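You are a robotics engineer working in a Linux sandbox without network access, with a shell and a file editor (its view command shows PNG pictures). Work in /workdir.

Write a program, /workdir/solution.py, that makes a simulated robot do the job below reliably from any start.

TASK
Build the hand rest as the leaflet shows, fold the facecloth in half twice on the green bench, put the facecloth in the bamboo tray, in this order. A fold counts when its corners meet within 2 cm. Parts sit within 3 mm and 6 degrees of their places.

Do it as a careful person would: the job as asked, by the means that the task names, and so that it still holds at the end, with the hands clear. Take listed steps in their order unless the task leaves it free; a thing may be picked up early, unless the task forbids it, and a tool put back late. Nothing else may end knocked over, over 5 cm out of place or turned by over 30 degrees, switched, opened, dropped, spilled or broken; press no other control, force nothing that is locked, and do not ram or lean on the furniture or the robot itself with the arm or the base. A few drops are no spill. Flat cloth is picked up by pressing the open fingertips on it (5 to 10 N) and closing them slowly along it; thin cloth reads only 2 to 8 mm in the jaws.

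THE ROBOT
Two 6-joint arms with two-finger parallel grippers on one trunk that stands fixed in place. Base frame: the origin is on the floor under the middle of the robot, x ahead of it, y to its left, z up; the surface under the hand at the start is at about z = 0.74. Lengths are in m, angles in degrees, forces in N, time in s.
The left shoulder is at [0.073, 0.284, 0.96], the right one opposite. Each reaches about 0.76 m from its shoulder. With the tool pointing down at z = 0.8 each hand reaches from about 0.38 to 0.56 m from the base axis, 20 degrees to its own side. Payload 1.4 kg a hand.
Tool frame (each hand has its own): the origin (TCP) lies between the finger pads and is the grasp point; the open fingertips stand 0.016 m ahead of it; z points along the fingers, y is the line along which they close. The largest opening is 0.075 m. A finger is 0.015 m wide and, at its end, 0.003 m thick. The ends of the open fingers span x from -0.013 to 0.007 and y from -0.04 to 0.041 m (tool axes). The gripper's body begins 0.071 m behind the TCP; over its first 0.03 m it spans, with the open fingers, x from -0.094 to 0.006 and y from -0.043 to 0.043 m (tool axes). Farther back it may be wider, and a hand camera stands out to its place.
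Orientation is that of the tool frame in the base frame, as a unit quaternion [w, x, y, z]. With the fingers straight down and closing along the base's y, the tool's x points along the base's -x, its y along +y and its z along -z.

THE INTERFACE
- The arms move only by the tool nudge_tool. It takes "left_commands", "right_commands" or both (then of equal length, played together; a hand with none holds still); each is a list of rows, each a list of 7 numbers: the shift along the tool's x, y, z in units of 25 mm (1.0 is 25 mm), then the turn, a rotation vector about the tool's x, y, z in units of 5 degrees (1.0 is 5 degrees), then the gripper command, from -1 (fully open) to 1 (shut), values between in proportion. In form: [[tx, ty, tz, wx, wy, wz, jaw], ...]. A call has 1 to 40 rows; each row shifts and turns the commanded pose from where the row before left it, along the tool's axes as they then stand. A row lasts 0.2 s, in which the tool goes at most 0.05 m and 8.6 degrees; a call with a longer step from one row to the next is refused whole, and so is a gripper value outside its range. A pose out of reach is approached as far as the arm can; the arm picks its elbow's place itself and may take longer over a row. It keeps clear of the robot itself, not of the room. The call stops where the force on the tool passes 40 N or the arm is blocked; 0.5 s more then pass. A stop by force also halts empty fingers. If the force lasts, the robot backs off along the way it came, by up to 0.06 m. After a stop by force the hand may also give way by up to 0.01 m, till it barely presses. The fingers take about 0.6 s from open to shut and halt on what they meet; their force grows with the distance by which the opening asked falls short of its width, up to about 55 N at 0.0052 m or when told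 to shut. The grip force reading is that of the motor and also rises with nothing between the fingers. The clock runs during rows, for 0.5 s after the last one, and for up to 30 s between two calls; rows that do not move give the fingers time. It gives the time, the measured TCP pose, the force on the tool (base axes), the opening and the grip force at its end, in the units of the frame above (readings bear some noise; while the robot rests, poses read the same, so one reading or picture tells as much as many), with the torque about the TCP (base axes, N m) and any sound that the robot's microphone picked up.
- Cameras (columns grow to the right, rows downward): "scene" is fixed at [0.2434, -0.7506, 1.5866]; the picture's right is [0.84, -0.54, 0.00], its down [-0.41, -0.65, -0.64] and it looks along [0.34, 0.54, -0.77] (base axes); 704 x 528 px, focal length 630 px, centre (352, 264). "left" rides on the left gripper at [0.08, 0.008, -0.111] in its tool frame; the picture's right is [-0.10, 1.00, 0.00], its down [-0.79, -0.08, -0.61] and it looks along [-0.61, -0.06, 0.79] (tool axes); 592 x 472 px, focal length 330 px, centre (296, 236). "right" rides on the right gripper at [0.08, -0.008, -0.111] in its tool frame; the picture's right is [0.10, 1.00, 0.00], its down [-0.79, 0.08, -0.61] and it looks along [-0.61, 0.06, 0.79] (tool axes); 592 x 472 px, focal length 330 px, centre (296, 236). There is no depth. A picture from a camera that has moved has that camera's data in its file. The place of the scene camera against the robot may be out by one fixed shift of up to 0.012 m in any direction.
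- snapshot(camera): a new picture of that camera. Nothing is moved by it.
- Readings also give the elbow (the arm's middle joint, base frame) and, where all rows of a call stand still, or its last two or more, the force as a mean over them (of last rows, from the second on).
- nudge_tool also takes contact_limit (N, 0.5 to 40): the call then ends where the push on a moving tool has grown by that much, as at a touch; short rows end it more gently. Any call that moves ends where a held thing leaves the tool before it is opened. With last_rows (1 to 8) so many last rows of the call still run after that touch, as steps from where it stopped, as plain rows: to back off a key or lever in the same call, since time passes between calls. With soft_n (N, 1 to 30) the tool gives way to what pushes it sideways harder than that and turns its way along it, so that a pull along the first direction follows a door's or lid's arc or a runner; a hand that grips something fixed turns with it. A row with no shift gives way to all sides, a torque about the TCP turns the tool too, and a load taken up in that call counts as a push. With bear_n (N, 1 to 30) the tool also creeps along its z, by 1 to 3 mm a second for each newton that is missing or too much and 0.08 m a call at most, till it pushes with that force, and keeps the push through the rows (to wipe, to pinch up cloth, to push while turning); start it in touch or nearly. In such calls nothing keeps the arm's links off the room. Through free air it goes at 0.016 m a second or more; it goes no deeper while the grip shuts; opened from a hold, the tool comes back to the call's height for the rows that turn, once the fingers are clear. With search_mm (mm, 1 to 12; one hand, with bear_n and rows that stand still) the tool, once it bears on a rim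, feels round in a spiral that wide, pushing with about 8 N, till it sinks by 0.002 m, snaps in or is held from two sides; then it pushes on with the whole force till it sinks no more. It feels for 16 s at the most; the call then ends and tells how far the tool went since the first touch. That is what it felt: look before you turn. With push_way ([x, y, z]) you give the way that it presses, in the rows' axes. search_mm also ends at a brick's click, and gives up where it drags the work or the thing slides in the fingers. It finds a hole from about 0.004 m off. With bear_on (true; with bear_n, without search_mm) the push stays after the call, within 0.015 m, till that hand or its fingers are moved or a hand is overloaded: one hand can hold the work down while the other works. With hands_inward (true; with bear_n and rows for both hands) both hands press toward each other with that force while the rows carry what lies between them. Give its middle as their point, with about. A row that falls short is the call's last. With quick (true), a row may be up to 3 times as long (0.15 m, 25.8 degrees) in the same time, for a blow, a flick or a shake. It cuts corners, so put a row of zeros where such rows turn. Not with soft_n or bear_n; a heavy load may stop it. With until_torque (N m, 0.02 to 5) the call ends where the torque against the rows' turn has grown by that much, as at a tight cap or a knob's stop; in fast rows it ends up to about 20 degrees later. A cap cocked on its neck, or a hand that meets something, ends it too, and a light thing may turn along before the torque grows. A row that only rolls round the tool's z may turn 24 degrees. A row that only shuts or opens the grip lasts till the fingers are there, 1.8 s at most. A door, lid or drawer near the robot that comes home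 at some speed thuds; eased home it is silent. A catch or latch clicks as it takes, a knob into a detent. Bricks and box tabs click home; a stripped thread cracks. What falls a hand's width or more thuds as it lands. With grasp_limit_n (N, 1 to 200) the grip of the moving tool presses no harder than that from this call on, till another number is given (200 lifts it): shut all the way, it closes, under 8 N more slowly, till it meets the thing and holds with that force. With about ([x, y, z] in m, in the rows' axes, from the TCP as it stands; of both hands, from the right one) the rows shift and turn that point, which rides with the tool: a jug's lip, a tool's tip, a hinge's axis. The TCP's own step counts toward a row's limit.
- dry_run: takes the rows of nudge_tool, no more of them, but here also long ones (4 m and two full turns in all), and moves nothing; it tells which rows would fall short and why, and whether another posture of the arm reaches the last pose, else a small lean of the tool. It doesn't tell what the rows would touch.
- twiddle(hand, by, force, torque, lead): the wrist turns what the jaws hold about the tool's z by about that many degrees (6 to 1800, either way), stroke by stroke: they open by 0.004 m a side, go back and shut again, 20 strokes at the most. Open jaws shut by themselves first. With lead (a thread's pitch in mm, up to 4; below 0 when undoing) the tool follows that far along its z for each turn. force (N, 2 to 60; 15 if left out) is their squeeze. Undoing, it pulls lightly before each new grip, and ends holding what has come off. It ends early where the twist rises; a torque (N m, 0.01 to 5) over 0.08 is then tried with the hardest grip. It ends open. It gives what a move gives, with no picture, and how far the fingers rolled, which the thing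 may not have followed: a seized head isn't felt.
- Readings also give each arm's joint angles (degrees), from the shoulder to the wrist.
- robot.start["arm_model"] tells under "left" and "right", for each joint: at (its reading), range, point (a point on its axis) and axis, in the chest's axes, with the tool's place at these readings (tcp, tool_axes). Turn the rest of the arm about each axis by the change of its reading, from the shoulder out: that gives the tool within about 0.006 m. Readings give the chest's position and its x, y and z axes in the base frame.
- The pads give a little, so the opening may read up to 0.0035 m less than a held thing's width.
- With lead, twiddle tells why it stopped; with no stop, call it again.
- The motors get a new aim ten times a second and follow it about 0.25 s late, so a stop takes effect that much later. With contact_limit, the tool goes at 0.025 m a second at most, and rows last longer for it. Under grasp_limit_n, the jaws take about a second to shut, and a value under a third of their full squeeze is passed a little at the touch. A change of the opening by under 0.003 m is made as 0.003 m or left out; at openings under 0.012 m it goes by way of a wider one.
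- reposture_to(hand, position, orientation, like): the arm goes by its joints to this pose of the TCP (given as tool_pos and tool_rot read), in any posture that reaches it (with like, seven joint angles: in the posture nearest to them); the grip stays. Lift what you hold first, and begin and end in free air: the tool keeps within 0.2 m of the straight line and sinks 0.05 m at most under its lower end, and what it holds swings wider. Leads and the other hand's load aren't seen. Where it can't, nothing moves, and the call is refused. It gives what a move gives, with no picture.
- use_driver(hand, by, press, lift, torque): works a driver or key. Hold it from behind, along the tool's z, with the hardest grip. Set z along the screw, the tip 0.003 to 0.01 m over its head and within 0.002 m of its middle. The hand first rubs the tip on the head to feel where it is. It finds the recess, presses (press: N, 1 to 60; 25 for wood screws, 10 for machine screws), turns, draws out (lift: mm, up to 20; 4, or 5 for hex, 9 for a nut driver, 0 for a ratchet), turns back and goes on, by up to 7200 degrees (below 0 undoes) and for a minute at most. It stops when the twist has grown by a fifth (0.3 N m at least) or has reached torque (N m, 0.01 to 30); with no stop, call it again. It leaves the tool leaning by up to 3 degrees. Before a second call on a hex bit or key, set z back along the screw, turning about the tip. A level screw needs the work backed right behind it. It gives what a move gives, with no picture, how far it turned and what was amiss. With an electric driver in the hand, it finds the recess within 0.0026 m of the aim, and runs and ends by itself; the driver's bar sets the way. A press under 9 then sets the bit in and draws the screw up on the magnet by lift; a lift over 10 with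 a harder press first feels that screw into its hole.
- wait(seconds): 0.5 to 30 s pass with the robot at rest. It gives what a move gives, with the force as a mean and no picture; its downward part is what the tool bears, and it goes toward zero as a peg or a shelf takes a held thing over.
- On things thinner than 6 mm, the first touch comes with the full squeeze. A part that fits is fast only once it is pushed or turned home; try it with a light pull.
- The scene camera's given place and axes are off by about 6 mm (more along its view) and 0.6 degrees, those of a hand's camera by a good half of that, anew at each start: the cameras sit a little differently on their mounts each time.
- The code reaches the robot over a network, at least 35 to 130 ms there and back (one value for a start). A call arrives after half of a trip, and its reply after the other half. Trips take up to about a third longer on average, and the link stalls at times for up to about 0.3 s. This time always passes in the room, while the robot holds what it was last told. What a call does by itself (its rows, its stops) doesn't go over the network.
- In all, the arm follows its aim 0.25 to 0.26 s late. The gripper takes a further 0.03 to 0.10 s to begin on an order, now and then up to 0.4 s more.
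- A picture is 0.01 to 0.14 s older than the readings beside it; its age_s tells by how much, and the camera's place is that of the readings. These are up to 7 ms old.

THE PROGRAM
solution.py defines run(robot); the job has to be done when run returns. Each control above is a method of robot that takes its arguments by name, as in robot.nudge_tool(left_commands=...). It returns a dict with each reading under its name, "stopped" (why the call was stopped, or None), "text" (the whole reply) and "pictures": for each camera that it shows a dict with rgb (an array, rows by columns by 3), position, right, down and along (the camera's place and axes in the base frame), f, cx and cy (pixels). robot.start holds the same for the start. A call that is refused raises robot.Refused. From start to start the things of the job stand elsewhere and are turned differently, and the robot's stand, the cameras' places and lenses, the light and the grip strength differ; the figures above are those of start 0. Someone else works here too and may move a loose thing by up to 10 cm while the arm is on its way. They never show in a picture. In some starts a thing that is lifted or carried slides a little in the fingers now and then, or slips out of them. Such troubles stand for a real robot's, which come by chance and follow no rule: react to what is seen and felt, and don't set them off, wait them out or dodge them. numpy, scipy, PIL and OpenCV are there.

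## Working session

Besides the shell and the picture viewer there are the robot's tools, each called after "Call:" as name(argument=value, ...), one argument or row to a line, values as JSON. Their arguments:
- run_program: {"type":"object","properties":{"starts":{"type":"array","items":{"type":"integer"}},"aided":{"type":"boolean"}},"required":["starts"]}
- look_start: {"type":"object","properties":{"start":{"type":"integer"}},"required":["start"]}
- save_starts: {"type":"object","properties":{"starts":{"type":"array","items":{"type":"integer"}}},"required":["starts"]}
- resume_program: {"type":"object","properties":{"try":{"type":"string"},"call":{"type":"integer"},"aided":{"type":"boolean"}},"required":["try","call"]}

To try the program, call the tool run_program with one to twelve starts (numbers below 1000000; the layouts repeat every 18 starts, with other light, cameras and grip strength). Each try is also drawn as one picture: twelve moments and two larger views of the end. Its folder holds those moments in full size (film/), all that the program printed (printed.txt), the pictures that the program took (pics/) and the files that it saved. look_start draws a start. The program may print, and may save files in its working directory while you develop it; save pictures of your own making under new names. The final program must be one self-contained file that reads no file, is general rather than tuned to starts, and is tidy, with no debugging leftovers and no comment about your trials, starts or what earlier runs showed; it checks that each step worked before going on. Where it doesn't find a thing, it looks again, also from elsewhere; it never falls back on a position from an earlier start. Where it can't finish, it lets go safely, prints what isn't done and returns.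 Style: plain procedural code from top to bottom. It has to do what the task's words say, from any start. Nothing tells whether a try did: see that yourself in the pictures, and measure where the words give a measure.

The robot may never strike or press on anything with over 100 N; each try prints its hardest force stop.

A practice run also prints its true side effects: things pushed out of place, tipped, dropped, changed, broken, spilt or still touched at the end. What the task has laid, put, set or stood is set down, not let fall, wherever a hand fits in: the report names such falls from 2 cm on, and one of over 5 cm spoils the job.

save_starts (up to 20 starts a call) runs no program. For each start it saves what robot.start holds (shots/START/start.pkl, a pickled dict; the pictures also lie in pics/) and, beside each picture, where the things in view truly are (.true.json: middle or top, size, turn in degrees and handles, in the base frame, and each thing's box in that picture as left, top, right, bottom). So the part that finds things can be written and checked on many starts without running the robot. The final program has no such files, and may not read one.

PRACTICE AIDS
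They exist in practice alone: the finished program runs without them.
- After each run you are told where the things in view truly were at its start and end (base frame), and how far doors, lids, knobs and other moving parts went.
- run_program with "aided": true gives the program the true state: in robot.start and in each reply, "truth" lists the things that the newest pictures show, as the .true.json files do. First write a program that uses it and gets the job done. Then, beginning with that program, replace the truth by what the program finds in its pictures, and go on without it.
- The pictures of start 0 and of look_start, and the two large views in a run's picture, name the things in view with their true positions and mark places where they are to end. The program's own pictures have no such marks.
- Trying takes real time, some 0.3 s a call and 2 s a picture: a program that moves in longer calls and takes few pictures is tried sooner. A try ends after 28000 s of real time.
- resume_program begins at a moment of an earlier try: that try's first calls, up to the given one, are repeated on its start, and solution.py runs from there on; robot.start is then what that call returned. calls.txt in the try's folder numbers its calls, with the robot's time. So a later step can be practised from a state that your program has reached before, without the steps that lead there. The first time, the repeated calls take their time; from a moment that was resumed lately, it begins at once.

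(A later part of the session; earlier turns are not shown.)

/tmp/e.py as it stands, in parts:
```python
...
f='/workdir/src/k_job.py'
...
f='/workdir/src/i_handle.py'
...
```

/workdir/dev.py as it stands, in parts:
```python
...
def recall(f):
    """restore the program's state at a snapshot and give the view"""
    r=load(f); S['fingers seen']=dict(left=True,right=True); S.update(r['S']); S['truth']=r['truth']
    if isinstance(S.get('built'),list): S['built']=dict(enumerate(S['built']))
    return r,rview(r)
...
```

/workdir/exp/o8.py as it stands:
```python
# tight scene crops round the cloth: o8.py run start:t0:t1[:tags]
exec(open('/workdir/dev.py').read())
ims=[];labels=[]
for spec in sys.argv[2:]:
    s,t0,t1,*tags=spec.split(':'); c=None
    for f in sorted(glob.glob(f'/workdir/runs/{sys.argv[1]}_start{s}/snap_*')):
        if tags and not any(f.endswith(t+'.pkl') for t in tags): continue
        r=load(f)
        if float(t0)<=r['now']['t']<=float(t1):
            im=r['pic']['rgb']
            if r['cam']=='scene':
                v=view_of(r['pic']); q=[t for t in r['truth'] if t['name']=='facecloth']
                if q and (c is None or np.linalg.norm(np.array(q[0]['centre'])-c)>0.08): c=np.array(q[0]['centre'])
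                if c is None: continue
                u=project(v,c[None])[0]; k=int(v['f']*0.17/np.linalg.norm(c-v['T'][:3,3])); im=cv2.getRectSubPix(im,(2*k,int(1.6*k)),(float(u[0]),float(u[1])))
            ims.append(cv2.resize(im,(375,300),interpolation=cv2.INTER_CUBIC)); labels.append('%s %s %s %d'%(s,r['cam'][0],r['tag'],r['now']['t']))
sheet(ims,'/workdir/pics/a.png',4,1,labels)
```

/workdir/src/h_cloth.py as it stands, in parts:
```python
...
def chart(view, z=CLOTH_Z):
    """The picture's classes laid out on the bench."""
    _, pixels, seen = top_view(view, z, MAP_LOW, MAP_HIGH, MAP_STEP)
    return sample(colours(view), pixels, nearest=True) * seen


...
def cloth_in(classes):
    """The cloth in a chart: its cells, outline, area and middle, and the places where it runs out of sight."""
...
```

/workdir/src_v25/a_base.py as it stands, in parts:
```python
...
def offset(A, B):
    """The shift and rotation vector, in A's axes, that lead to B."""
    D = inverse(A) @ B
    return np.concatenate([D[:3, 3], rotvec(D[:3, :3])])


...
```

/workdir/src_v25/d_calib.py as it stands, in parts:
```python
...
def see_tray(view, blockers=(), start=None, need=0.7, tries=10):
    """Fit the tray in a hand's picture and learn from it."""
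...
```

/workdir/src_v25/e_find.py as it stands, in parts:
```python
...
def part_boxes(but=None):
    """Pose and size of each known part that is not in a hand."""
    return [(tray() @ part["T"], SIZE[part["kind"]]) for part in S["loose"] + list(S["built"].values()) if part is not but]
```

View /workdir/pics/a.png

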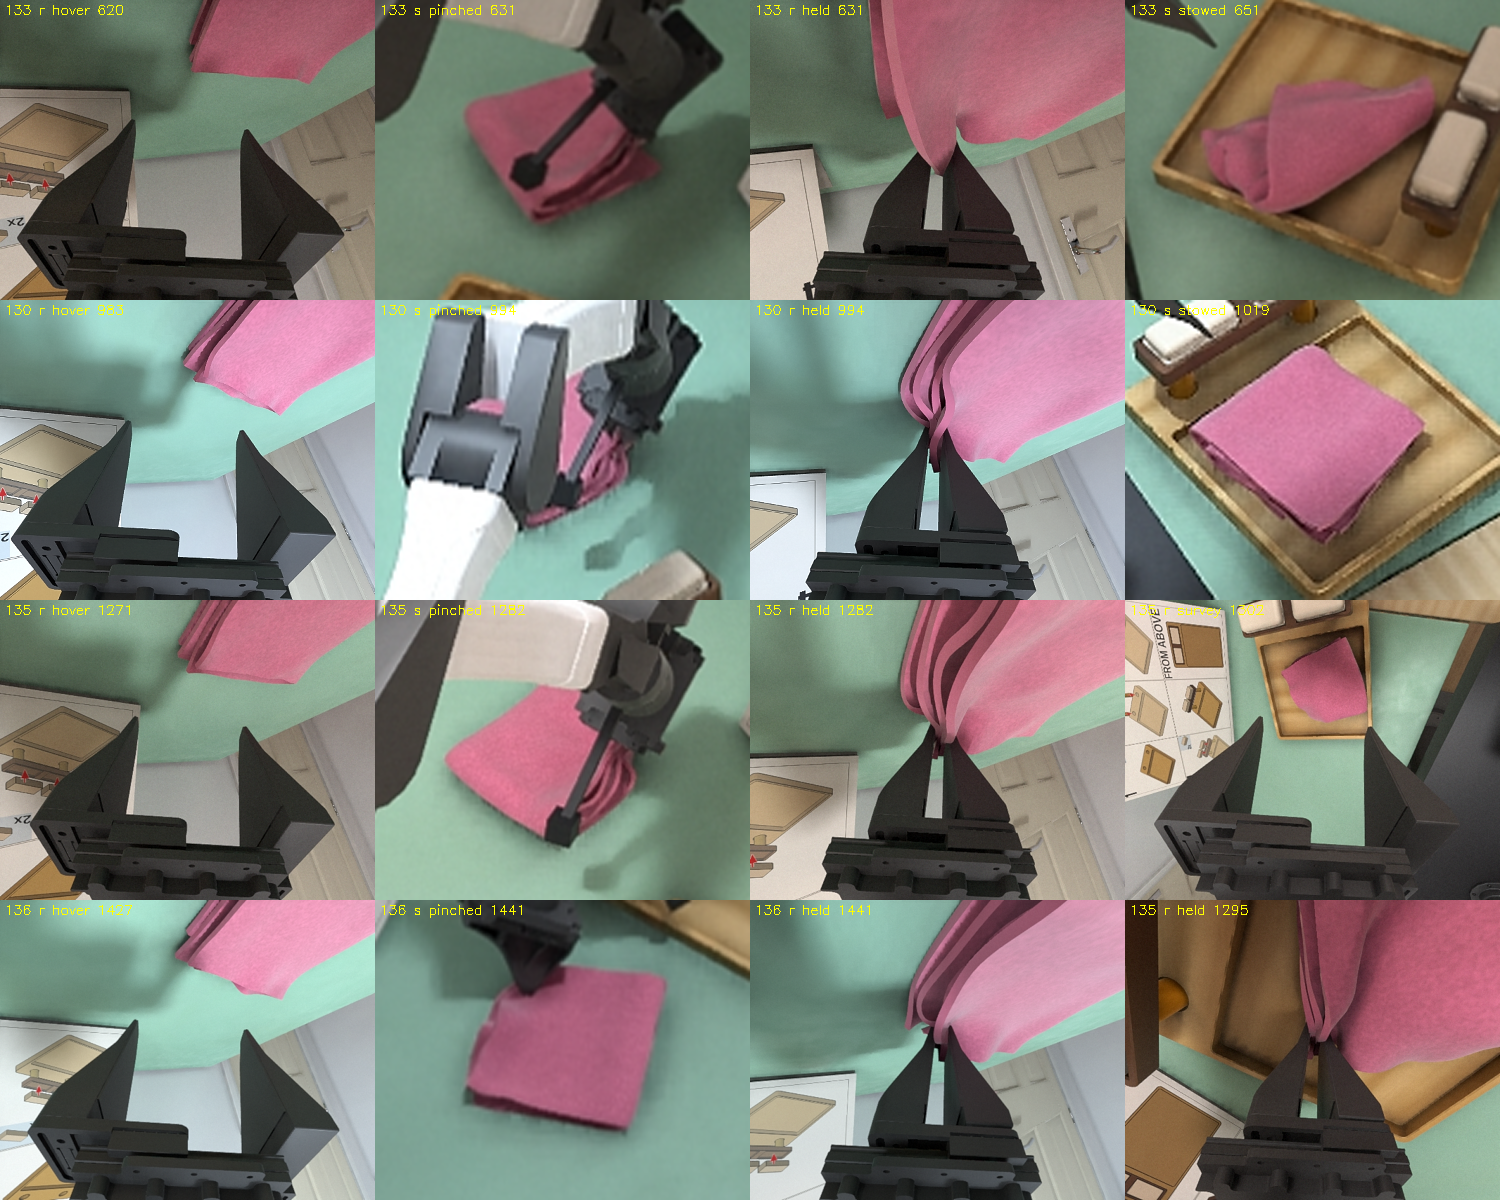

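```bash
cd /workdir && for a in 128:1122:1200 137:1057:1112 138:483:552 141:794:845; do IFS=: read s t0 t1 <<< $a; echo == $s; awk -v a=$t0 -v b=$t1 '{t=substr($0,2,6)+0; if(t>=a&&t<=b)print}' runs/040_start$s/log.txt | grep -E "seize|touched|shut|PEEL|replanned|cut|STEER|MOVED" | cut -c1-110; done; echo; awk '{t=substr($0,2,6)+0; if(t>=665&&t<=690)print}' runs/040_start131/log.txt | cut -c1-150; for a in 137:657:726 137:1400:1482 131:470:533; do IFS=: read s t0 t1 <<< $a; echo == $s; awk -v a=$t0 -v b=$t1 '{t=substr($0,2,6)+0; if(t>=a&&t<=b)print}' runs/040_start$s/log.txt | grep -E "strip|seize|marks|miss|replanned|cut|STEER|MOVED|room|hang|laid" | sed 's/ sides.*//' | cut -c1-150; done
```

```text
== 128
[1128.3]   seize left 0 [-2.9 23.2]
[1135.7]   touched left [ 0.3  1.1 -7.5] 3.2
[1139.9]   shut left [ 5.8  8.  -8.8] [-0.2, -0.8, 7.7] 0.0
[1146.5]   seize left 0 [-5.4 20.7]
[1154.9]   touched left [ 1.8 -0.7 -9.5] 3.2
[1159.3]   shut left [  8.3   8.4 -10.5] [-1.4, 0.6, 9.4] 0.0067
[1161.0] PEEL left 2 0 True 0.0023
[1173.6]   seize right 3 None
[1173.6] PEEL right 1 0 False 0.0751
[1199.6]   seize left 2 [5.6 5.7]
== 137
[1062.1]   seize left 0 [3.9 4.9]
[1070.3]   touched left [  0.2   0.7 -10.6] 4.6
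[1074.3]   shut left [  5.4   9.3 -11. ] [-1.3, -0.1, 7.6] 0.0045
[1076.2] PEEL left 2 0 True 0.0024
[1088.9]   seize right 3 None
[1088.9] PEEL right 1 0 False 0.075
== 138
[ 488.3]   seize left 0 [-0.3  8.9]
[ 495.2]   touched left [ 1.3 -0.5 -7.5] 2.9
[ 499.2]   shut left [ 8.6  6.8 -8.2] [-2.6, 1.2, 5.6] 0.0
[ 505.6]   seize left 0 [-2.8  8.9]
[ 513.4]   touched left [ 1.4 -0.2 -9.6] 3.5
[ 517.5]   shut left [  9.5   7.8 -10.4] [-1.3, -0.6, 10.1] 0.0051
[ 519.5] PEEL left 2 0 True 0.0025
[ 530.2]   seize right 2 None
[ 530.2] PEEL right 1 0 False 0.075
== 141
[ 797.9]   seize left 0 [-1.2  3.5]
[ 805.0]   touched left [-0.3  0.5 -8.7] 3.9
[ 809.1]   shut left [  3.8   7.8 -10.2] [-0.7, -0.6, 6.1] 0.005
[ 810.5] PEEL left 2 0 True 0.0023
[ 822.1]   seize right 4 None
[ 822.1] PEEL right 1 0 False 0.0749

[ 665.1]   miss [([-1.4, -1.8, -1.6], 0.0032), ([0.2, -0.2, -0.6], 0.0038)]
[ 665.1] TRUTH over open 0.26 top 0.783 [[579, 94, 743], [557, 104, 769], [574, 105, 767], [588, 101, 751]] sides [35, 17, 22, 14] 
[ 666.9] TRUTH opened open 0.28 top 0.78 [[581, 94, 743], [574, 113, 759], [588, 109, 757], [591, 101, 751]] sides [26, 15, 10, 15] 
[ 678.9]   survey left (0.0352, 45, array([0.6197, 0.0825]))
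[ 686.4]   survey left (0.0352, 0, array([0.6197, 0.0825]))
[ 686.4] TRUTH folded open 0.28 top 0.78 [[582, 94, 743], [580, 98, 762], [591, 104, 755], [592, 101, 749]] sides [20, 14, 7, 14] 
[ 686.4] FIT 1 [195.1 181.6  12.2] [21.9] [207.3 196.3]
[ 686.4] FIT 1 [195.1 181.6  12.2] [21.9] [207.3 196.3]
[ 686.4] FIT 2 [195.1 181.6  12.2] [21.9] [207.3 196.3]
[ 686.4] FIT 1 [195.1 181.6  12.2] [21.9] [207.3 196.3]
[ 686.4] TRUTH state open 0.28 top 0.78 [[582, 94, 743], [580, 98, 762], [591, 104, 755], [592, 101, 749]] sides [20, 14, 7, 14] 
[ 686.4] shape [177.7 185.8 152.5] [132.5 125.9] area 188
[ 686.4] pair 24 87 yaw 1
[ 686.4] pair 2 6 yaw -15
[ 686.4] target [0.53 0.12] cost 89 of 27
[ 686.4] pull [-180, -160, 24, 66, -3, 348, -250, -208] [0.54 0.15] [0.44 0.28]
== 137
[ 657.0] strip [30 17  1] 287 [126.575   0.15 ]
[ 663.1]   seize left 7 [0. 5.]
[ 682.2]   seize right 6 [0.  2.5]
[ 692.2]   room 6 6
[ 692.2]   room 6 7
[ 692.2]   room 6 7
[ 692.2]   room 3 19
[ 699.0] TRUTH hang open 0.13 top 1.064 [[626, 200, 783], [562, 204, 1064], [314, 145, 1021], [343, 144, 745]]
[ 704.0]   room 21 -27
[ 704.0]   room 21 -8
[ 712.4]   cut short: ["the arm can't take that pose from this posture; short by 0.0 m and 4.0 degrees"]
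== 137
[1411.9] strip [30 17  1] 272 [126.575   0.15 ]
[1417.8]   seize left 3 [0.  2.5]
[1435.8]   seize right 6 [-2.5  2.5]
[1447.2]   room 3 12
[1447.2]   room 3 12
[1447.2]   room 3 13
[1447.2]   room 3 18
[1454.2] TRUTH hang open 0.13 top 1.067 [[635, 185, 780], [572, 200, 1067], [304, 147, 1022], [352, 131, 747]]
[1454.2]   room 21 0
[1459.2]   room 21 -27
[1459.2]   room 21 -15
== 131
[ 475.1] strip [33  6  1] 223 [83.253  0.09 ]
[ 482.1]   seize left 2 [-32.5  17.5]
[ 499.9]   seize right 1 None
[ 532.1] strip [33  5  1] 220 [79.333  0.075]
```

```bash
cd /workdir && cat > exp/p1.py <<'E'
# tray fits in surveys: count, share, camera jump, cloth error before/after
exec(open('/workdir/dev.py').read())
from multiprocessing import Pool
def one(f):
    r,v=recall(f); q=[t for t in r['truth'] if t['name']=='facecloth']
    if not q: return
    def err():
        c=cloth_in(chart(v))
        if not c or len(c['hidden'])>3: return -1
        C=np.array(q[0]['own_corners']); return 1000*np.linalg.norm((c['middle']-q[0]['centre'])[:2])
    e0=err(); T=v['T'].copy(); fit=see_tray(v,part_boxes(),need=0.8); e1=err()
    return f.split('/')[-2][-3:],r['now']['t'],r['cam'][0],fit['good'],fit['count'],fit['share'],1000*np.linalg.norm(offset(T,v['T'])[:3]),np.degrees(np.linalg.norm(offset(T,v['T'])[3:])),e0,e1
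fs=sorted(glob.glob(f'/workdir/runs/{sys.argv[1]}_start*/snap_*_survey.pkl'))
R=[x for x in Pool(8).map(one,fs) if x]
pickle.dump(R,open('/tmp/p1.pkl','wb'))
print(len(R),'good',sum(x[3] for x in R))
for lo,hi in((40,80),(80,130),(130,200),(200,300),(300,999)):
    G=[x for x in R if x[3] and lo<=x[4]<hi]
    if G: print(lo,hi,len(G),'jump',np.percentile([x[6] for x in G],[50,90,100]).round(1),np.percentile([x[7] for x in G],[50,90,100]).round(1),'err',np.mean([x[8] for x in G if min(x[8:])>0]).round(1),np.mean([x[9] for x in G if min(x[8:])>0]).round(1))
for x in R:
    if x[3] and (x[6]>15 or x[7]>2.5): print(*[round(y,2) if isinstance(y,float) else y for y in x])
E
nproc; time python3 exp/p1.py 040 2>&1 | tail -32
rm -f pics/a.png; python3 exp/o8.py 040 128:1160:1174:right_hover:scene_peeled 137:1076:1089:right_hover:scene_peeled 138:519:531:right_hover:scene_peeled 141:810:823:right_hover:scene_peeled
```

```text
2
428 good 267
40 80 26 jump [0.3 2.7 8.3] [0.2 0.8 2.2] err 16.5 15.8
80 130 70 jump [0.3 1.1 2.4] [0.1 0.3 1.6] err 16.4 16.3
130 200 125 jump [0.3 1.  5.3] [0.1 0.3 1.1] err 15.6 16.0
200 300 31 jump [0.6 3.5 4.9] [0.2 0.9 1.7] err 14.9 15.9
300 999 15 jump [0.9 1.4 3.7] [0.1 0.5 1. ] err 8.3 8.1
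real	0m32.040s
user	0m55.383s
sys	0m6.653s
```

View /workdir/pics/a.png

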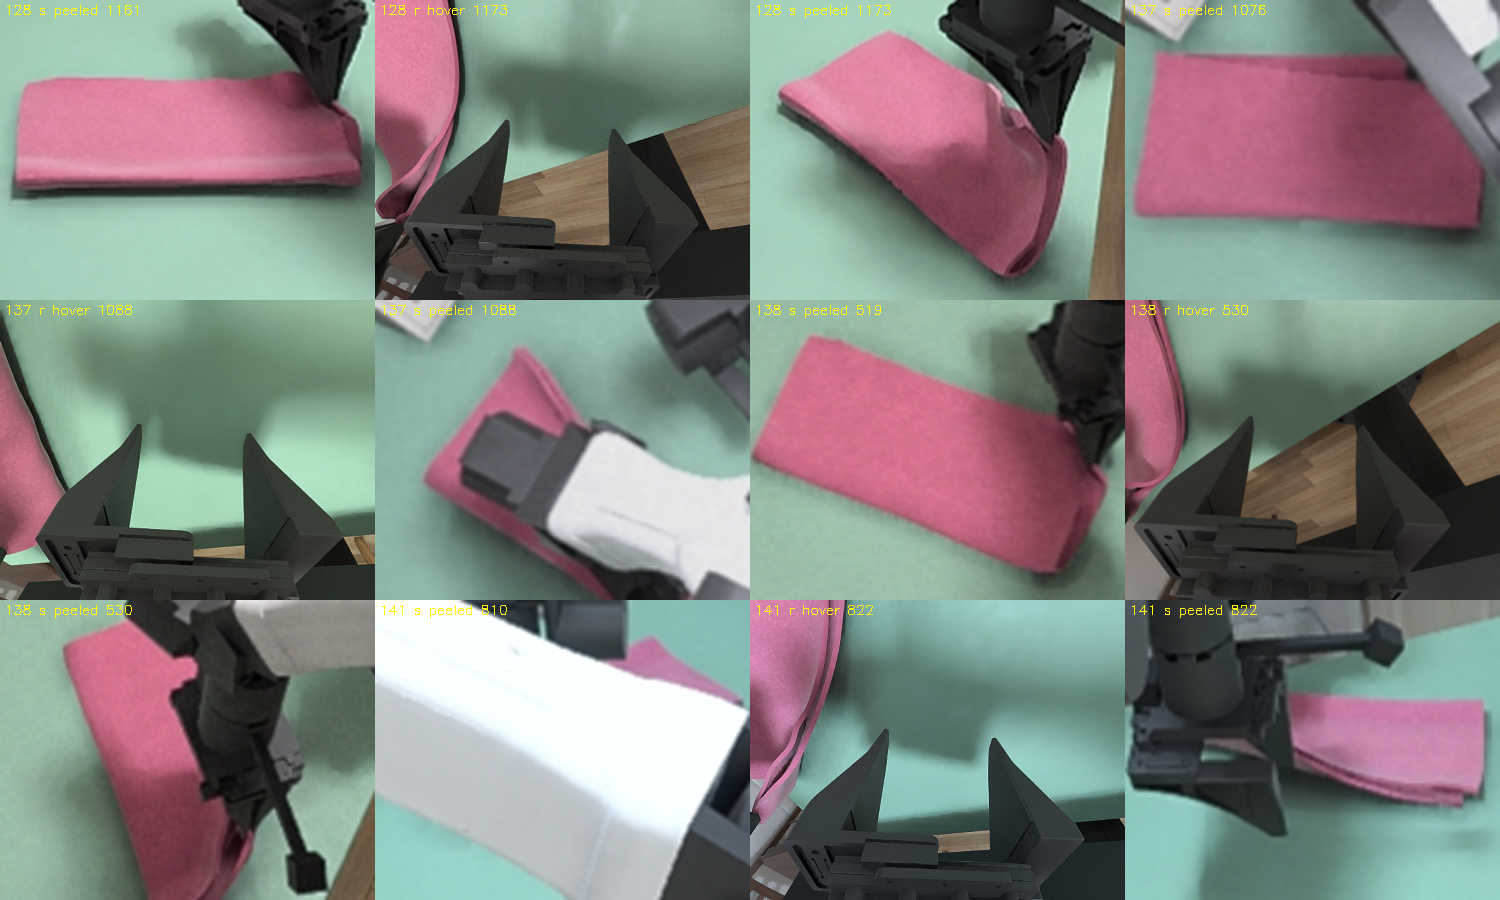

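```bash
cd /workdir && wc -l src/*.py && cat build.sh && cat src/k_job.py src/z_dev.py
```

```text
   247 src/a_base.py
   217 src/b_edges.py
    51 src/c_things.py
   124 src/d_calib.py
   177 src/e_find.py
   145 src/f_reach.py
   336 src/g_build.py
   152 src/h_cloth.py
   561 src/i_handle.py
   222 src/i_then_fold.py
    58 src/j_stow.py
   136 src/k_job.py
   112 src/z_dev.py
  2538 total
#!/bin/bash
# usage: build.sh exp/file.py  -> solution.py = library + dev helpers + experiment
cd /workdir
cat src/[a-y]_*.py src/z_dev.py "$1" > solution.py && python3 -c "import ast;ast.parse(open('solution.py').read())"
python3 exp/undefined.py solution.py


# ---------------------------------------------------------------- the job

# For the strip and the packet: the bounds of its length along the open side, of its width at the far end,
# and of the notches that a corner out of place leaves at the near and the far end of the open side.
BOUNDS = {1: np.array([[0.303, 0.3175], [0.143, 0.152], [0, 0.0155], [0, 0.012]]),
          2: np.array([[0.1565, 0.166], [0.15, 0.165], [0, 0.016], [0, 0.012]])}


def outline_error(cloth, folds):
    """By how much the outline departs from that of a cloth whose corners meet."""
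    corners = box_of(cloth)
    x, y, _ = apply(inverse(frame(turn(UP, heading_of(axes_of(corners)[0])), corners[0])), cloth["outline"]).T

    def span(along, across, first):
        slices = [along[np.abs(across - at) < 0.002] for at in first + np.arange(0, 0.031, 0.0025)]
        return np.mean([np.ptp(part) if len(part) else 0.0 for part in slices])
    sizes = np.array([span(x, y, 0.018), span(y, x, x.max() - 0.055), *np.linalg.norm(cloth["outline"] - corners[:2, None], axis=2).min(1)])
    low, high = BOUNDS[folds].T
    log('FIT', folds, mm(sizes[:3]), mm(sizes[3:]), mm([x.max(), y.max()]))  #dev
    return max(*(low - sizes), *(sizes - high), x.max() - high[0] - 0.007, y.max() - high[1] - 0.006)


def in_well(cloth):
    return beyond(cloth["outline"], well(), WELL_SIZE).max() < 0.012


def flatten(cloth):
    """Spread the cloth till it is ready to be folded: draw its corners out while that helps, then hang it and lay it out.
    One that will not spread is shaken out by a corner."""
    pulls, before = 0, 0.0
    for step in range(1, 31):
        cshow('state')  #dev
        corners = in_order(four_corners(cloth))
        flat, handy, growing = is_flat(cloth, corners), plan_pair(corners)[0] < 80, cloth["area"] > 1.03 * before
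        before, pulls = cloth["area"], pulls + 1 + (not growing)
        if S['now']['t'] > S.get('until', 1e9) + 100: break  #dev
        if flat and handy:
            return cloth
        if step > 2 and squares()[1].min() > 700:
            raise Unfinished("the bench has no free place that both hands reach")
        if step % 11 == 0 and cloth["area"] < 0.8 * SIDE ** 2:
            where, pulls, before = shake_out(HANDS[step % 2], cloth), 0, 0.0
        elif handy and np.linalg.norm(corners[0] - corners[3]) > np.clip(0.28 - 0.02 * pulls, 0.12, 0.21):
            where, pulls, before = hang_and_lay(corners), 0, 0.0
        elif growing and cloth["area"] < 0.9 * SIDE ** 2:
            where = stretch(cloth, corners)
        else:
            where = present(cloth, corners)
        cloth = survey(where)
    raise Unfinished("the facecloth would not lie flat")


def unfold(cloth):
    """Open a cloth that lies as a packet or as a strip."""
    for _ in range(3):
        if cloth["area"] < 0.38 * SIDE ** 2:
            cloth = survey(reopen(fetch(cloth, HANDS, dict(SKIM, above=4 * LAYER)), 4))
        elif outline_error(cloth, 1) < 0.03:
            cloth = survey(reopen(cloth, 2))
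        else:
            break
        cshow('undone')  #dev
    return cloth


def fold_twice(cloth):
    """Fold the cloth and check each fold; one whose corners do not meet is opened and made anew."""
    for attempt in range(7):
        leeway = 0.001 * attempt
        if S['now']['t'] > S.get('until', 1e9): break  #dev
        cloth = survey(first_fold(flatten(unfold(cloth) if attempt else cloth)))
        cshow('folded')  #dev
        for _ in range(3):
            if outline_error(cloth, 1) < leeway:
                cloth = survey(second_fold(cloth))
                cshow('folded')  #dev
        if outline_error(cloth, 2) < leeway:
            return cloth
    raise Unfinished("the folds did not come out right")


def put_in_tray(hand, cloth):
    for _ in range(4):
        cloth = fetch(cloth, [hand], GRIPS[4])
        park(other(hand))
        overview(hand)
        cloth = survey(stow(hand, cloth))
        cshow('stowed'); log('OUT', mm([beyond(cloth["outline"], well(), WELL_SIZE).max()]))  #dev
        if outline_error(cloth, 2) > 0.03:
            raise Unfinished("the facecloth fell open")
        if in_well(cloth):
            return
    raise Unfinished("the facecloth does not lie in the well")


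def clear_hands():
    """Set down whatever is held and take both hands out of the way."""
    set_down([hand for hand in HANDS if S["jaw"][hand] == 0 and 0.001 < opening(hand) < 0.015])
    for hand in HANDS:
        if S["jaw"][hand] == 0 and opening(hand) > 0.015:
            move(hand, shifted(S["aim"][hand], (BENCH_Z - tips(here(hand))[2]) * UP), speed=0.025, contact_limit=6)
            set_jaws(hand, min(opening(hand) + 0.014, MAX_OPENING), 3)
            rise(hand, 0.06)
        park(hand)


def run(robot):
    begin(robot)
    dev_begin(robot)  #dev
    start_filter(robot.start)
    S.update(loose=[], glimpsed=[], mistaken=[], built={}, bamboo={}, bench=0, cloth=None)
    dev_group()  #dev
    to_do = ["build the hand rest", "fold the facecloth twice", "put the facecloth in the tray"]
    try:
        view = find_tray(robot.start)
        hand = view["hand"]
        note_parts(view)
        note_bench(chart(view))
        build_hand_rest(hand)
        to_do.pop(0)
        park(hand)
        meet_tray(other(hand))
        cloth = fold_twice(survey())
        to_do.pop(0)
        put_in_tray(hand, cloth)
        to_do.pop(0)
        log('RECHECK'); park(other(hand)); inspect(hand, [3, 4]); log('STANDS', sorted(S['built']))  #dev
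    except (Unfinished, robot.Refused) as reason:
        print("Not done: %s (%s)." % (", ".join(to_do), reason))
        log('FAILED', reason)  #dev
    except Exception:  #dev
        import traceback; log('FAILED', traceback.format_exc()[-700:])  #dev
    clear_hands()
    cshow('end')  #dev


# ---------------------------------------------------------------- dev only
import pickle, time, os
np.set_printoptions(precision=4, suppress=True, linewidth=200)
NAME = {'leg': 'brass leg', 'bridge': 'walnut bridge', 'cushion': 'wrist cushion'}

def truth(name, key='centre'):
    return [t for t in S.get('truth') or [] if t['name'] == NAME.get(name, name) and key in t]

def tframe(t): return frame(turn(UP, t['yaw']), t['centre'])

def log(*a):
    with open('log.txt', 'a') as f: print(f"[{S['now']['t']:6.1f}]", *a, file=f)

def slim(r): return {k: v for k, v in r.items() if k not in ('pictures', 'truth', 'arm_model')}

class Spy:
    def __init__(self, robot):
        self.r = robot; self.Refused = robot.Refused; self.start = robot.start; self.n = 0
        if 'arm_model' not in self.start:
            self.start = dict(self.start, arm_model=pickle.load(open('/workdir/shots/0/start.pkl', 'rb'))['arm_model'])
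    def snapshot(self, camera):
        r = self.r.snapshot(camera=camera); self.n += 1
        if 'truth' in r: S['truth'] = r['truth']
        import inspect as _inspect
        tag = S.pop('tag', None) or [f.function for f in _inspect.stack(0)[1:] if f.function not in ('look', 'snap', '<listcomp>', '<dictcomp>')][0]
        keep = {k: S[k] for k in S if k not in ('robot', 'now', 'truth', 'arm', 'views')}
        p = dict(r['pictures'][camera]); p['rgb'] = np.asarray(p['rgb'], np.uint8)
        pickle.dump(dict(pic=p, cam=camera, tag=tag, truth=r.get('truth'), now=slim(S['now']), S=keep), open(f'snap_{self.n:03d}_{camera}_{tag}.pkl', 'wb'))
        return r
    def __getattr__(self, name):
        def call(**kw):
            r = getattr(self.r, name)(**kw)
            with open('calls.pkl', 'ab') as f: pickle.dump(dict(name=name, kw=kw, reply=slim(r), aim=dict(S['aim'])), f)
            return r
        return call

def snap(cam, tag=''):
    S['tag'] = tag
    return S['robot'].snapshot(camera=cam)['pictures'][cam]

def dev_begin(robot):
    spy = Spy(robot); begin(spy); S['truth'] = robot.start.get('truth')

def show(tag, hand):
    r = S['now']
    D = inverse(S['aim'][hand]) @ pose(hand)
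    log(f"{tag:10s} {hand[0]} p={here(hand)[:3,3] if 'x' in S else pose(hand)[:3,3]} err={((pose(hand)[:3,3]-S['aim'][hand][:3,3])*1000).round(1)} rot={np.degrees(rotvec(D[:3,:3])).round(1)} F={r[hand+'_contact_force']} open={r[hand+'_opening']} ff={r[hand+'_finger_force']} stop={r['stopped']}")

def mm(x): return (np.array(x) * [1000, 1000, 1000, 57.3, 57.3, 57.3][:len(x)]).round(1)

def in_tray(kind):
    t = truth('bamboo tray')
    if not t: return []
    T = tframe(t[0])
    return [(mm(apply(inverse(T), p['centre'])).tolist(), round(wrap(p['yaw'] - t[0]['yaw'], 180)), p.get('tilt')) for p in truth(kind)]

def off_truth(kind, T):
    t = truth('bamboo tray')
    if not t or not truth(kind): return ''
    mine = apply(inverse(tray()), T[:3, 3])
    return 'err ' + str(mm(min((mine - apply(inverse(tframe(t[0])), p['centre']) for p in truth(kind)), key=np.linalg.norm)))

def cloth():
    t = truth('facecloth')
    return t[0] if t else None

def cshow(tag, cam='scene'):
    if not S.get('truth'): return
    snap(cam, tag); c = cloth()
    if c:
        C = np.array(c['own_corners'])
        log('TRUTH', tag, 'open', c.get('lies_open'), 'top', c.get('top_z'), (C * 1000).round().astype(int).tolist(), 'sides', (np.linalg.norm(C - np.roll(C, -1, 0), axis=1) * 1000).round().astype(int).tolist(), {k: v for k, v in c.items() if k not in ('name', 'box', 'corners', 'centre', 'top_z', 'own_corners', 'lies_open')} or '')
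    return c

def prepare(robot):
    dev_begin(robot); start_filter(S['robot'].start)
    S.update(loose=[], glimpsed=[], mistaken=[], built={}, bamboo={}, bench=0, cloth=None, pulls=0)
    view = find_tray(S['robot'].start); note_parts(view); first = view['hand']
    note_bench(chart(view))
    park(first)
    meet_tray(other(first))
    return first

def log_cut(reply):
    import re
    why = re.findall(r'\(row \d+: ([^)]*)\)', reply['text'])[:1] or str(reply['stopped'])[:90]
    if 'force on the tool changed' not in str(why) and S.get('cut') != str(why)[:25] + str(int(reply['t'] / 8)):
        S['cut'] = str(why)[:25] + str(int(reply['t'] / 8)); log('  cut short:', why)

def revive(robot, folder, t=None):
    import glob
    dev_begin(robot)
    rs = [pickle.load(open(f, 'rb')) for f in sorted(glob.glob('/workdir/runs/' + folder + '/snap_*'))]
    r = [r for r in rs if r['now']['t'] <= S['now']['t'] + 0.3][-1]
    S.update(r['S']); S['truth'] = r['truth']

def vlog(*a):
    if S.get('verbose'): log(*a)

def next_params():
    L = open('/workdir/exp/queue.txt').read().splitlines()
    open('/workdir/exp/queue.txt', 'w').write('\n'.join(L[1:]))
    P = eval('dict(' + L[0] + ')'); revive(P.pop('robot', None) or S['pending'], P['src']); log('PARAMS', L[0])
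    return P

def box_log(c):
    log('BOX', mm(np.linalg.norm(box_of(c) - np.roll(box_of(c), 1, 0), axis=1)[:2]), round(c['area'], 4))

def dev_group():
    S['until'] = 1350
```

```bash
cd /workdir && cat src/i_then_fold.py
```

```text
# ---------------------------------------------------------------- folding

# The first fold has its frame (x ahead, y left) at the near right corner of the strip that it makes. Its path: how far to the left
# and how high the held edge goes. ENDS: where the fingertips end, from the corners that they meet. The upper layer is laid
# a centimetre ahead of the lower one, which the longer way round the second crease then uses up.
LAY = ((0.005, 0.28), (0.055, 0.255), (0.098, 0.225), (0.155, 0.165), (0.2, 0.105), (0.16, 0.09))
ROLLS = dict(left=-20, right=30)
ENDS = dict(left=np.array([0.006, 0.012, 0.015]), right=np.array([0.028, 0.013, 0.015]))
# The second fold: the hands' height while they roll the crease on, the crease's radius, and how far from the far edge it is to stop.
# HIDDEN: how far to the right the strip's edge lies where the hand's camera loses it.
ROLLING, CREASE, HALF, HIDDEN = 0.066, 0.014, 0.153, 0.05


def box_of(cloth):
    """The corners of the least rectangle round the cloth, in order."""
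    box = cv2.boxPoints(cv2.minAreaRect(cloth["outline"][:, :2].astype(np.float32))).astype(float)
    box = np.column_stack([box, np.full(4, CLOTH_Z)])
    return in_order(box if np.cross(box[1] - box[0], box[2] - box[1])[2] > 0 else box[::-1], 5)


def stops_of(F, out, z, width=SIDE - 2 * INSET):
    """Each hand's place and attitude in the first fold, with the held edge this far to the left and this high."""
    return {hand: (apply(F, [(SIDE + side * width) / 2, out, z]), heading_of(F[:3, 0]), 0, ROLLS[hand]) for hand, (side, _) in SIDES.items()}


def plan_drag(F):
    """Cost and length of the best pull toward the robot for a strip that lies at F, so that its far end is within easy reach."""
    yaw, best = heading_of(F[:3, 0]), (np.inf, 0.0)
    for drag in np.arange(0, 0.151, 0.015):
        far = F @ frame(np.eye(3), [SIDE - drag, 0, 0])
        cost = 3200 * drag ** 2 + bother("right", apply(far, [-0.015, INSET, 0.02]), yaw + 90, 30)
        if cost < best[0]:
            cost += bother("right", apply(far, [0.02, INSET, 0.04]), yaw + 90, 30) + bother("right", far[:3, 3], yaw + 45, 0, 17)
            best = min(best, (cost + bother("left", apply(far, [-0.015, SIDE / 2 - INSET, 0.02]), yaw - 90, 35), drag))
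    return best


def strip_cost(F):
    """How awkward it is to make the first fold at F, and then the second."""
    yaw = heading_of(F[:3, 0])
    cost = crowding(apply(F, [(a, b, 0) for a in np.linspace(0, SIDE, 5) for b in (0, 0.2)])) + 0.05 * (yaw - 5) ** 2
    for out, z in ((-0.015, 0.305), (0.195, 0.105), (0.0, 0.01)):
        stops = stops_of(F, out, z)
        cost += sum(bother(hand, *stop) for hand, stop in stops.items())
        cost += 4000 * max(0, 0.015 - apart({hand: leaning(hand, *stop) for hand, stop in stops.items()}))
    cost += 2 * bother("left", apply(F, [-0.005, 0.13, -0.005]), yaw - 90, 35, 12) + 2 * bother("right", apply(F, [0, 0.01, -0.005]), yaw + 90, 30, -12)
    return cost + plan_drag(F)[0]


def strip_place():
    """The best frame for the first fold, found in steps of a centimetre and five degrees."""
    known = {}

    def place(x, y, yaw):
        return frame(turn(UP, 5 * yaw), [0.01 * x, 0.01 * y, CLOTH_Z])

    def cost(step):
        if step not in known:
            known[step] = strip_cost(place(*step)) + 25 * max(0, 30 - step[0])
        return known[step]
    best = min([(x, y, 1) for x in (30, 33) for y in (-2, 4, 10, 16)], key=cost)
    for _ in range(20):
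        best = min([best] + [tuple(best + sign * np.array(d)) for sign in (1, -1) for d in ((1, 0, 0), (0, 1, 0), (0, 0, 1), (1, 1, 0), (0, 1, -1))], key=cost)
    log('strip', np.array(best), round(cost(best)), np.round(plan_drag(place(*best)), 3))  #dev
    return place(*best)


def hang(F, offs):
    """Lift the held edge till the cloth hangs free and swing it to where the first fold begins; gives the hands' distance, or None."""
    starts = {hand: tips(here(hand)) - offs[hand] for hand in HANDS}
    line, width = heading_of(starts["left"] - starts["right"]), np.linalg.norm((starts["left"] - starts["right"])[:2])
    ends, paths = stops_of(F, -0.018, 0.305, width), {hand: [] for hand in HANDS}
    for s, t in ((0.02, 0), (0.1, 0), (0.25, 0), (0.6, 0), (0.9, 0), (1, 0.2), (1, 0.4), (1, 0.6), (1, 0.8), (1, 1)):
        p = starts["right"] + (ends["right"][0] - starts["right"]) * [t, t, s]
        across = way(line + t * wrap(heading_of(F[:3, 0]) - line))
        for hand, (_, heading, pitch, roll) in ends.items():
            paths[hand].append((p + offs[hand] + width * across * (hand == "left"), facing(hand) + t * wrap(heading - facing(hand)), pitch, t * roll))
    return width if carry(paths, 0.12) else None


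def come_down(ends):
    """Bring the fingertips of both hands exactly to these places."""
    for _ in range(2):
        glide({hand: [shifted(S["aim"][hand], end - tips(here(hand)))] for hand, end in ends.items()}, 0.04)
    log('  miss', [(mm(ends[hand] - tips(here(hand))).tolist(), opening(hand)) for hand in ends])  #dev
    cshow('over'); snap('right', 'landing')  #dev


def land_first(F, offs):
    """Bring the held corners down on the lower ones, which each hand looks at while it can see its own; False if the near one is not seen.
    A corner that is not seen is taken to lie as far ahead of its usual place as the other."""
    ahead, left, stops = F[:3, 0], F[:3, 1], stops_of(F, 0, 0)
    usual = {hand: apply(F, [(SIDE - 0.008) * (hand == "left"), 0.01, 0]) + offs[hand] for hand in HANDS}
    marks, sighted, inward = dict(usual), {}, dict(left=unit(2.2 * left - ahead), right=unit(left + ahead))
    for hands, reach, back, z in ((["left"], 0.1, 0.083, 0.06), (HANDS, 0.075, 0.03, 0.04), (["right"], 0.05, 0.009, 0.016), (["right"], 0.025, 0, 0)):
        seen = {hand: outermost(look(hand), marks[hand], inward[hand], reach, 0.004) for hand in hands}
        log('  marks', {hand[0]: (None if p is None else mm(F[:3, :3].T @ (p - usual[hand]))[:2].round().tolist(), opening(hand)) for hand, p in seen.items()})  #dev
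        sighted.update({hand: p for hand, p in seen.items() if p is not None})
        moved = next(((p - usual[hand]) @ ahead for hand, p in sighted.items()), 0)
        marks = {hand: sighted.get(hand, usual[hand] + moved * ahead) for hand in HANDS}
        ends = {hand: mark + F[:3, :3] @ ENDS[hand] for hand, mark in marks.items()}
        ends["right"] += 0.5 * np.clip((marks["right"] - usual["right"]) @ left, 0, 0.04) * left
        if back and not carry({hand: [(end + back * left + z * UP, *stops[hand][1:])] for hand, end in ends.items()}, 0.07):
            return False
    if "right" in sighted:
        come_down(ends)
    return "right" in sighted


def first_fold(cloth):
    """Hang the spread cloth by its near corners, swing it a quarter round, lay half of it out to the left and bring the rest back
    over it, so that a strip lies lengthwise ahead; gives where it then lies."""
    corners, F = in_order(four_corners(cloth)), strip_place()
    options = dict(toward=axes_of(corners)[1])
    offs = seize_pair(corners, (45, 45, 35), plan_pair(corners)[1], left=options, right=options)
    if not offs:
        return cloth["middle"]
    cshow('pinched')  #dev
    for _ in range(3):
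        width = hang(F, offs)
        cshow('hang')  #dev
        rows = [stops_of(F, out, z, width or 0) for out, z in LAY]
        if not (width and carry({hand: [(stops[hand][0] + offs[hand], *stops[hand][1:]) for stops in rows] for hand in HANDS}, 0.09)):
            break
        cshow('laid')  #dev
        if land_first(F, offs):
            let_go(HANDS, -F[:3, 1])
            return apply(F, [SIDE / 2, SIDE / 4, 0])
        if not all(map(holds_cloth, HANDS)):
            break
    set_down(HANDS)
    return apply(F, [SIDE / 2, SIDE / 4, 0])


def under(hand, heading):
    """A frame on the cloth beneath a hand's fingertips."""
    return frame(turn(UP, heading), tips(here(hand)) * [1, 1, 0] + CLOTH_Z * UP)


def see_crease(F):
    """How far the strip's far edge lies ahead of F and of the crease behind it, and its right edge; each None if it is not seen."""
    view = look("right")
    snap('left', 'crease')  #dev
    cloth, eye = cloth_in(chart(view)), apply(inverse(F), view["T"][:3, 3])
    far, rear = (cloth and border(cloth, F, *side) for side in ((0, -0.01, 0.06), (180, -0.08, 0.01)))
    side = cloth and border(cloth, F, -90, 0.03 - rear[0] if rear else -0.06, far[0] - 0.015 if far else 0.015)
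    if not (far and rear):
        log('  nocrease', far, rear, side)  #dev
        return far and far[0], None, side
    slant = np.arctan2(eye[0] + rear[0], eye[2])
    length = far[0] + rear[0] - CREASE * (np.tan(slant) + 1 / np.cos(slant) - np.pi / 2)
    log('  crease z %d far %d/%d rear %d/%d D %d' % (1000 * (tips(here('right'))[2] - CLOTH_Z), 1000 * far[0], far[1], 1000 * rear[0], rear[1], 1000 * length), side and 'side %d/%d' % (1000 * side[0], side[1]), opening('left'), opening('right'))  #dev
    return far[0], length, side


def land_second(heading, across, inset, attitudes):
    """Roll the crease on till it halves the strip, then lay the held end on the far one; False if the crease is not seen or the hold is lost.
    across: the way from the right hand to the left one; inset: how far from the right edge the right hand holds."""
    def step(F, ahead, left, z):
        ends = dict(right=apply(F, [ahead, left, z]), left=apply(F, across + [ahead, left, z]))
        lags = {hand: tips(S["aim"][hand]) - tips(pose(hand)) for hand in HANDS}
        return carry({hand: [(end + lags[hand], *attitudes[hand])] for hand, end in ends.items()}, 0.06) and ends

    def aside(side, at):
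        return inset - side[0] + at * np.tan(np.radians(side[1])) if side else inset - HIDDEN
    for gain in (1.5, 2, 2, 2, 2):
        F = under("right", heading)
        far, length, side = see_crease(F)
        if length is None:
            if not step(F, 0.01, 0, ROLLING - 0.01):
                return False
            continue
        lacking = max(min(length - HALF, (far - 0.056) / gain), 0)
        if lacking < 0.003:
            break
        if not step(F, gain * lacking, aside(side, gain * lacking), ROLLING):
            return False
    if length is None:
        return False
    left = aside(side, far)
    if not step(F, 2 * lacking + 0.018, left, 0.036):
        return False
    cshow('low')  #dev
    end, F = apply(F, [far, left, 0]), under("right", heading)
    side, end = see_crease(F)[2], apply(inverse(F), end)
    ends = step(F, end[0] - 0.024, np.clip(aside(side, end[0]), end[1] - 0.008, end[1] + 0.008) if side else end[1], 0.02)
    if ends:
        come_down(ends)
    return bool(ends)


def second_fold(cloth):
    """Pinch both layers at the strip's two near corners, draw it nearer and take them over onto the far ones; gives where it then lies."""
    corners = box_of(cloth)
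    ahead, left = axes_of(corners)
    drag = plan_drag(frame(turn(UP, heading_of(ahead)), corners[0]))[1]
    beside = leaning("left", corners[3] + 0.01 * ahead - 0.03 * left, heading_of(-left), 35)
    offs = seize_pair(corners, (45, 45, 45), beside, right=dict(toward=left, leeway=0, grip=GRIPS[2]),
                      left=dict(toward=-left, leeway=0, grip=dict(GRIPS[2], least=0.001)))
    if not offs:
        return cloth["middle"]
    cshow('pinched')  #dev
    starts = {hand: under(hand, 0)[:3, 3] for hand in HANDS}
    held = cloth_in(chart(look("right")))
    edge = held and border(held, under("right", heading_of(ahead)), -90, 0.035, 0.12)
    inset = np.clip(edge[0] - 0.05 * np.tan(np.radians(edge[1])), 0.005, 0.04) if edge else INSET
    attitudes = {hand: (heading_of(-side * left), np.degrees(np.arcsin(-side * here(hand)[:3, 2] @ left))) for hand, (side, _) in SIDES.items()}
    far = corners[1] + offs["right"] * [1, 1, 0] - max(drag - 0.03, 0) * ahead
    length = (far - starts["right"]) @ ahead
    lift = [(0, 0.04 + 0.3 * drag), (0, 0.055 + drag)] if drag else [(0.01, 0.025), (0.05, 0.06)]
    arc = lift + [(max(length - 0.19, 0), 0.075 + 0.35 * drag), (length - 0.15, 0.1), (length - 0.125, 0.095), (length - 0.105, ROLLING + 0.004)]
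    across = np.array([(offs["left"] - offs["right"]) @ ahead, (starts["left"] - starts["right"]) @ left + 0.005, 0])
    log('  drag', drag, round(length, 3), mm(across), [round(a[1]) for a in attitudes.values()], 'inset', mm([inset]), edge)  #dev
    laid = carry({hand: [(starts[hand] + s * ahead + z * UP, *attitudes[hand]) for s, z in arc] for hand in HANDS}, 0.08)
    cshow('laid')  #dev
    if laid and land_second(heading_of(ahead), across, inset, attitudes):
        let_go(HANDS, ahead)
    else:
        set_down(HANDS)
    return far - SIDE / 4 * (ahead - left)
```

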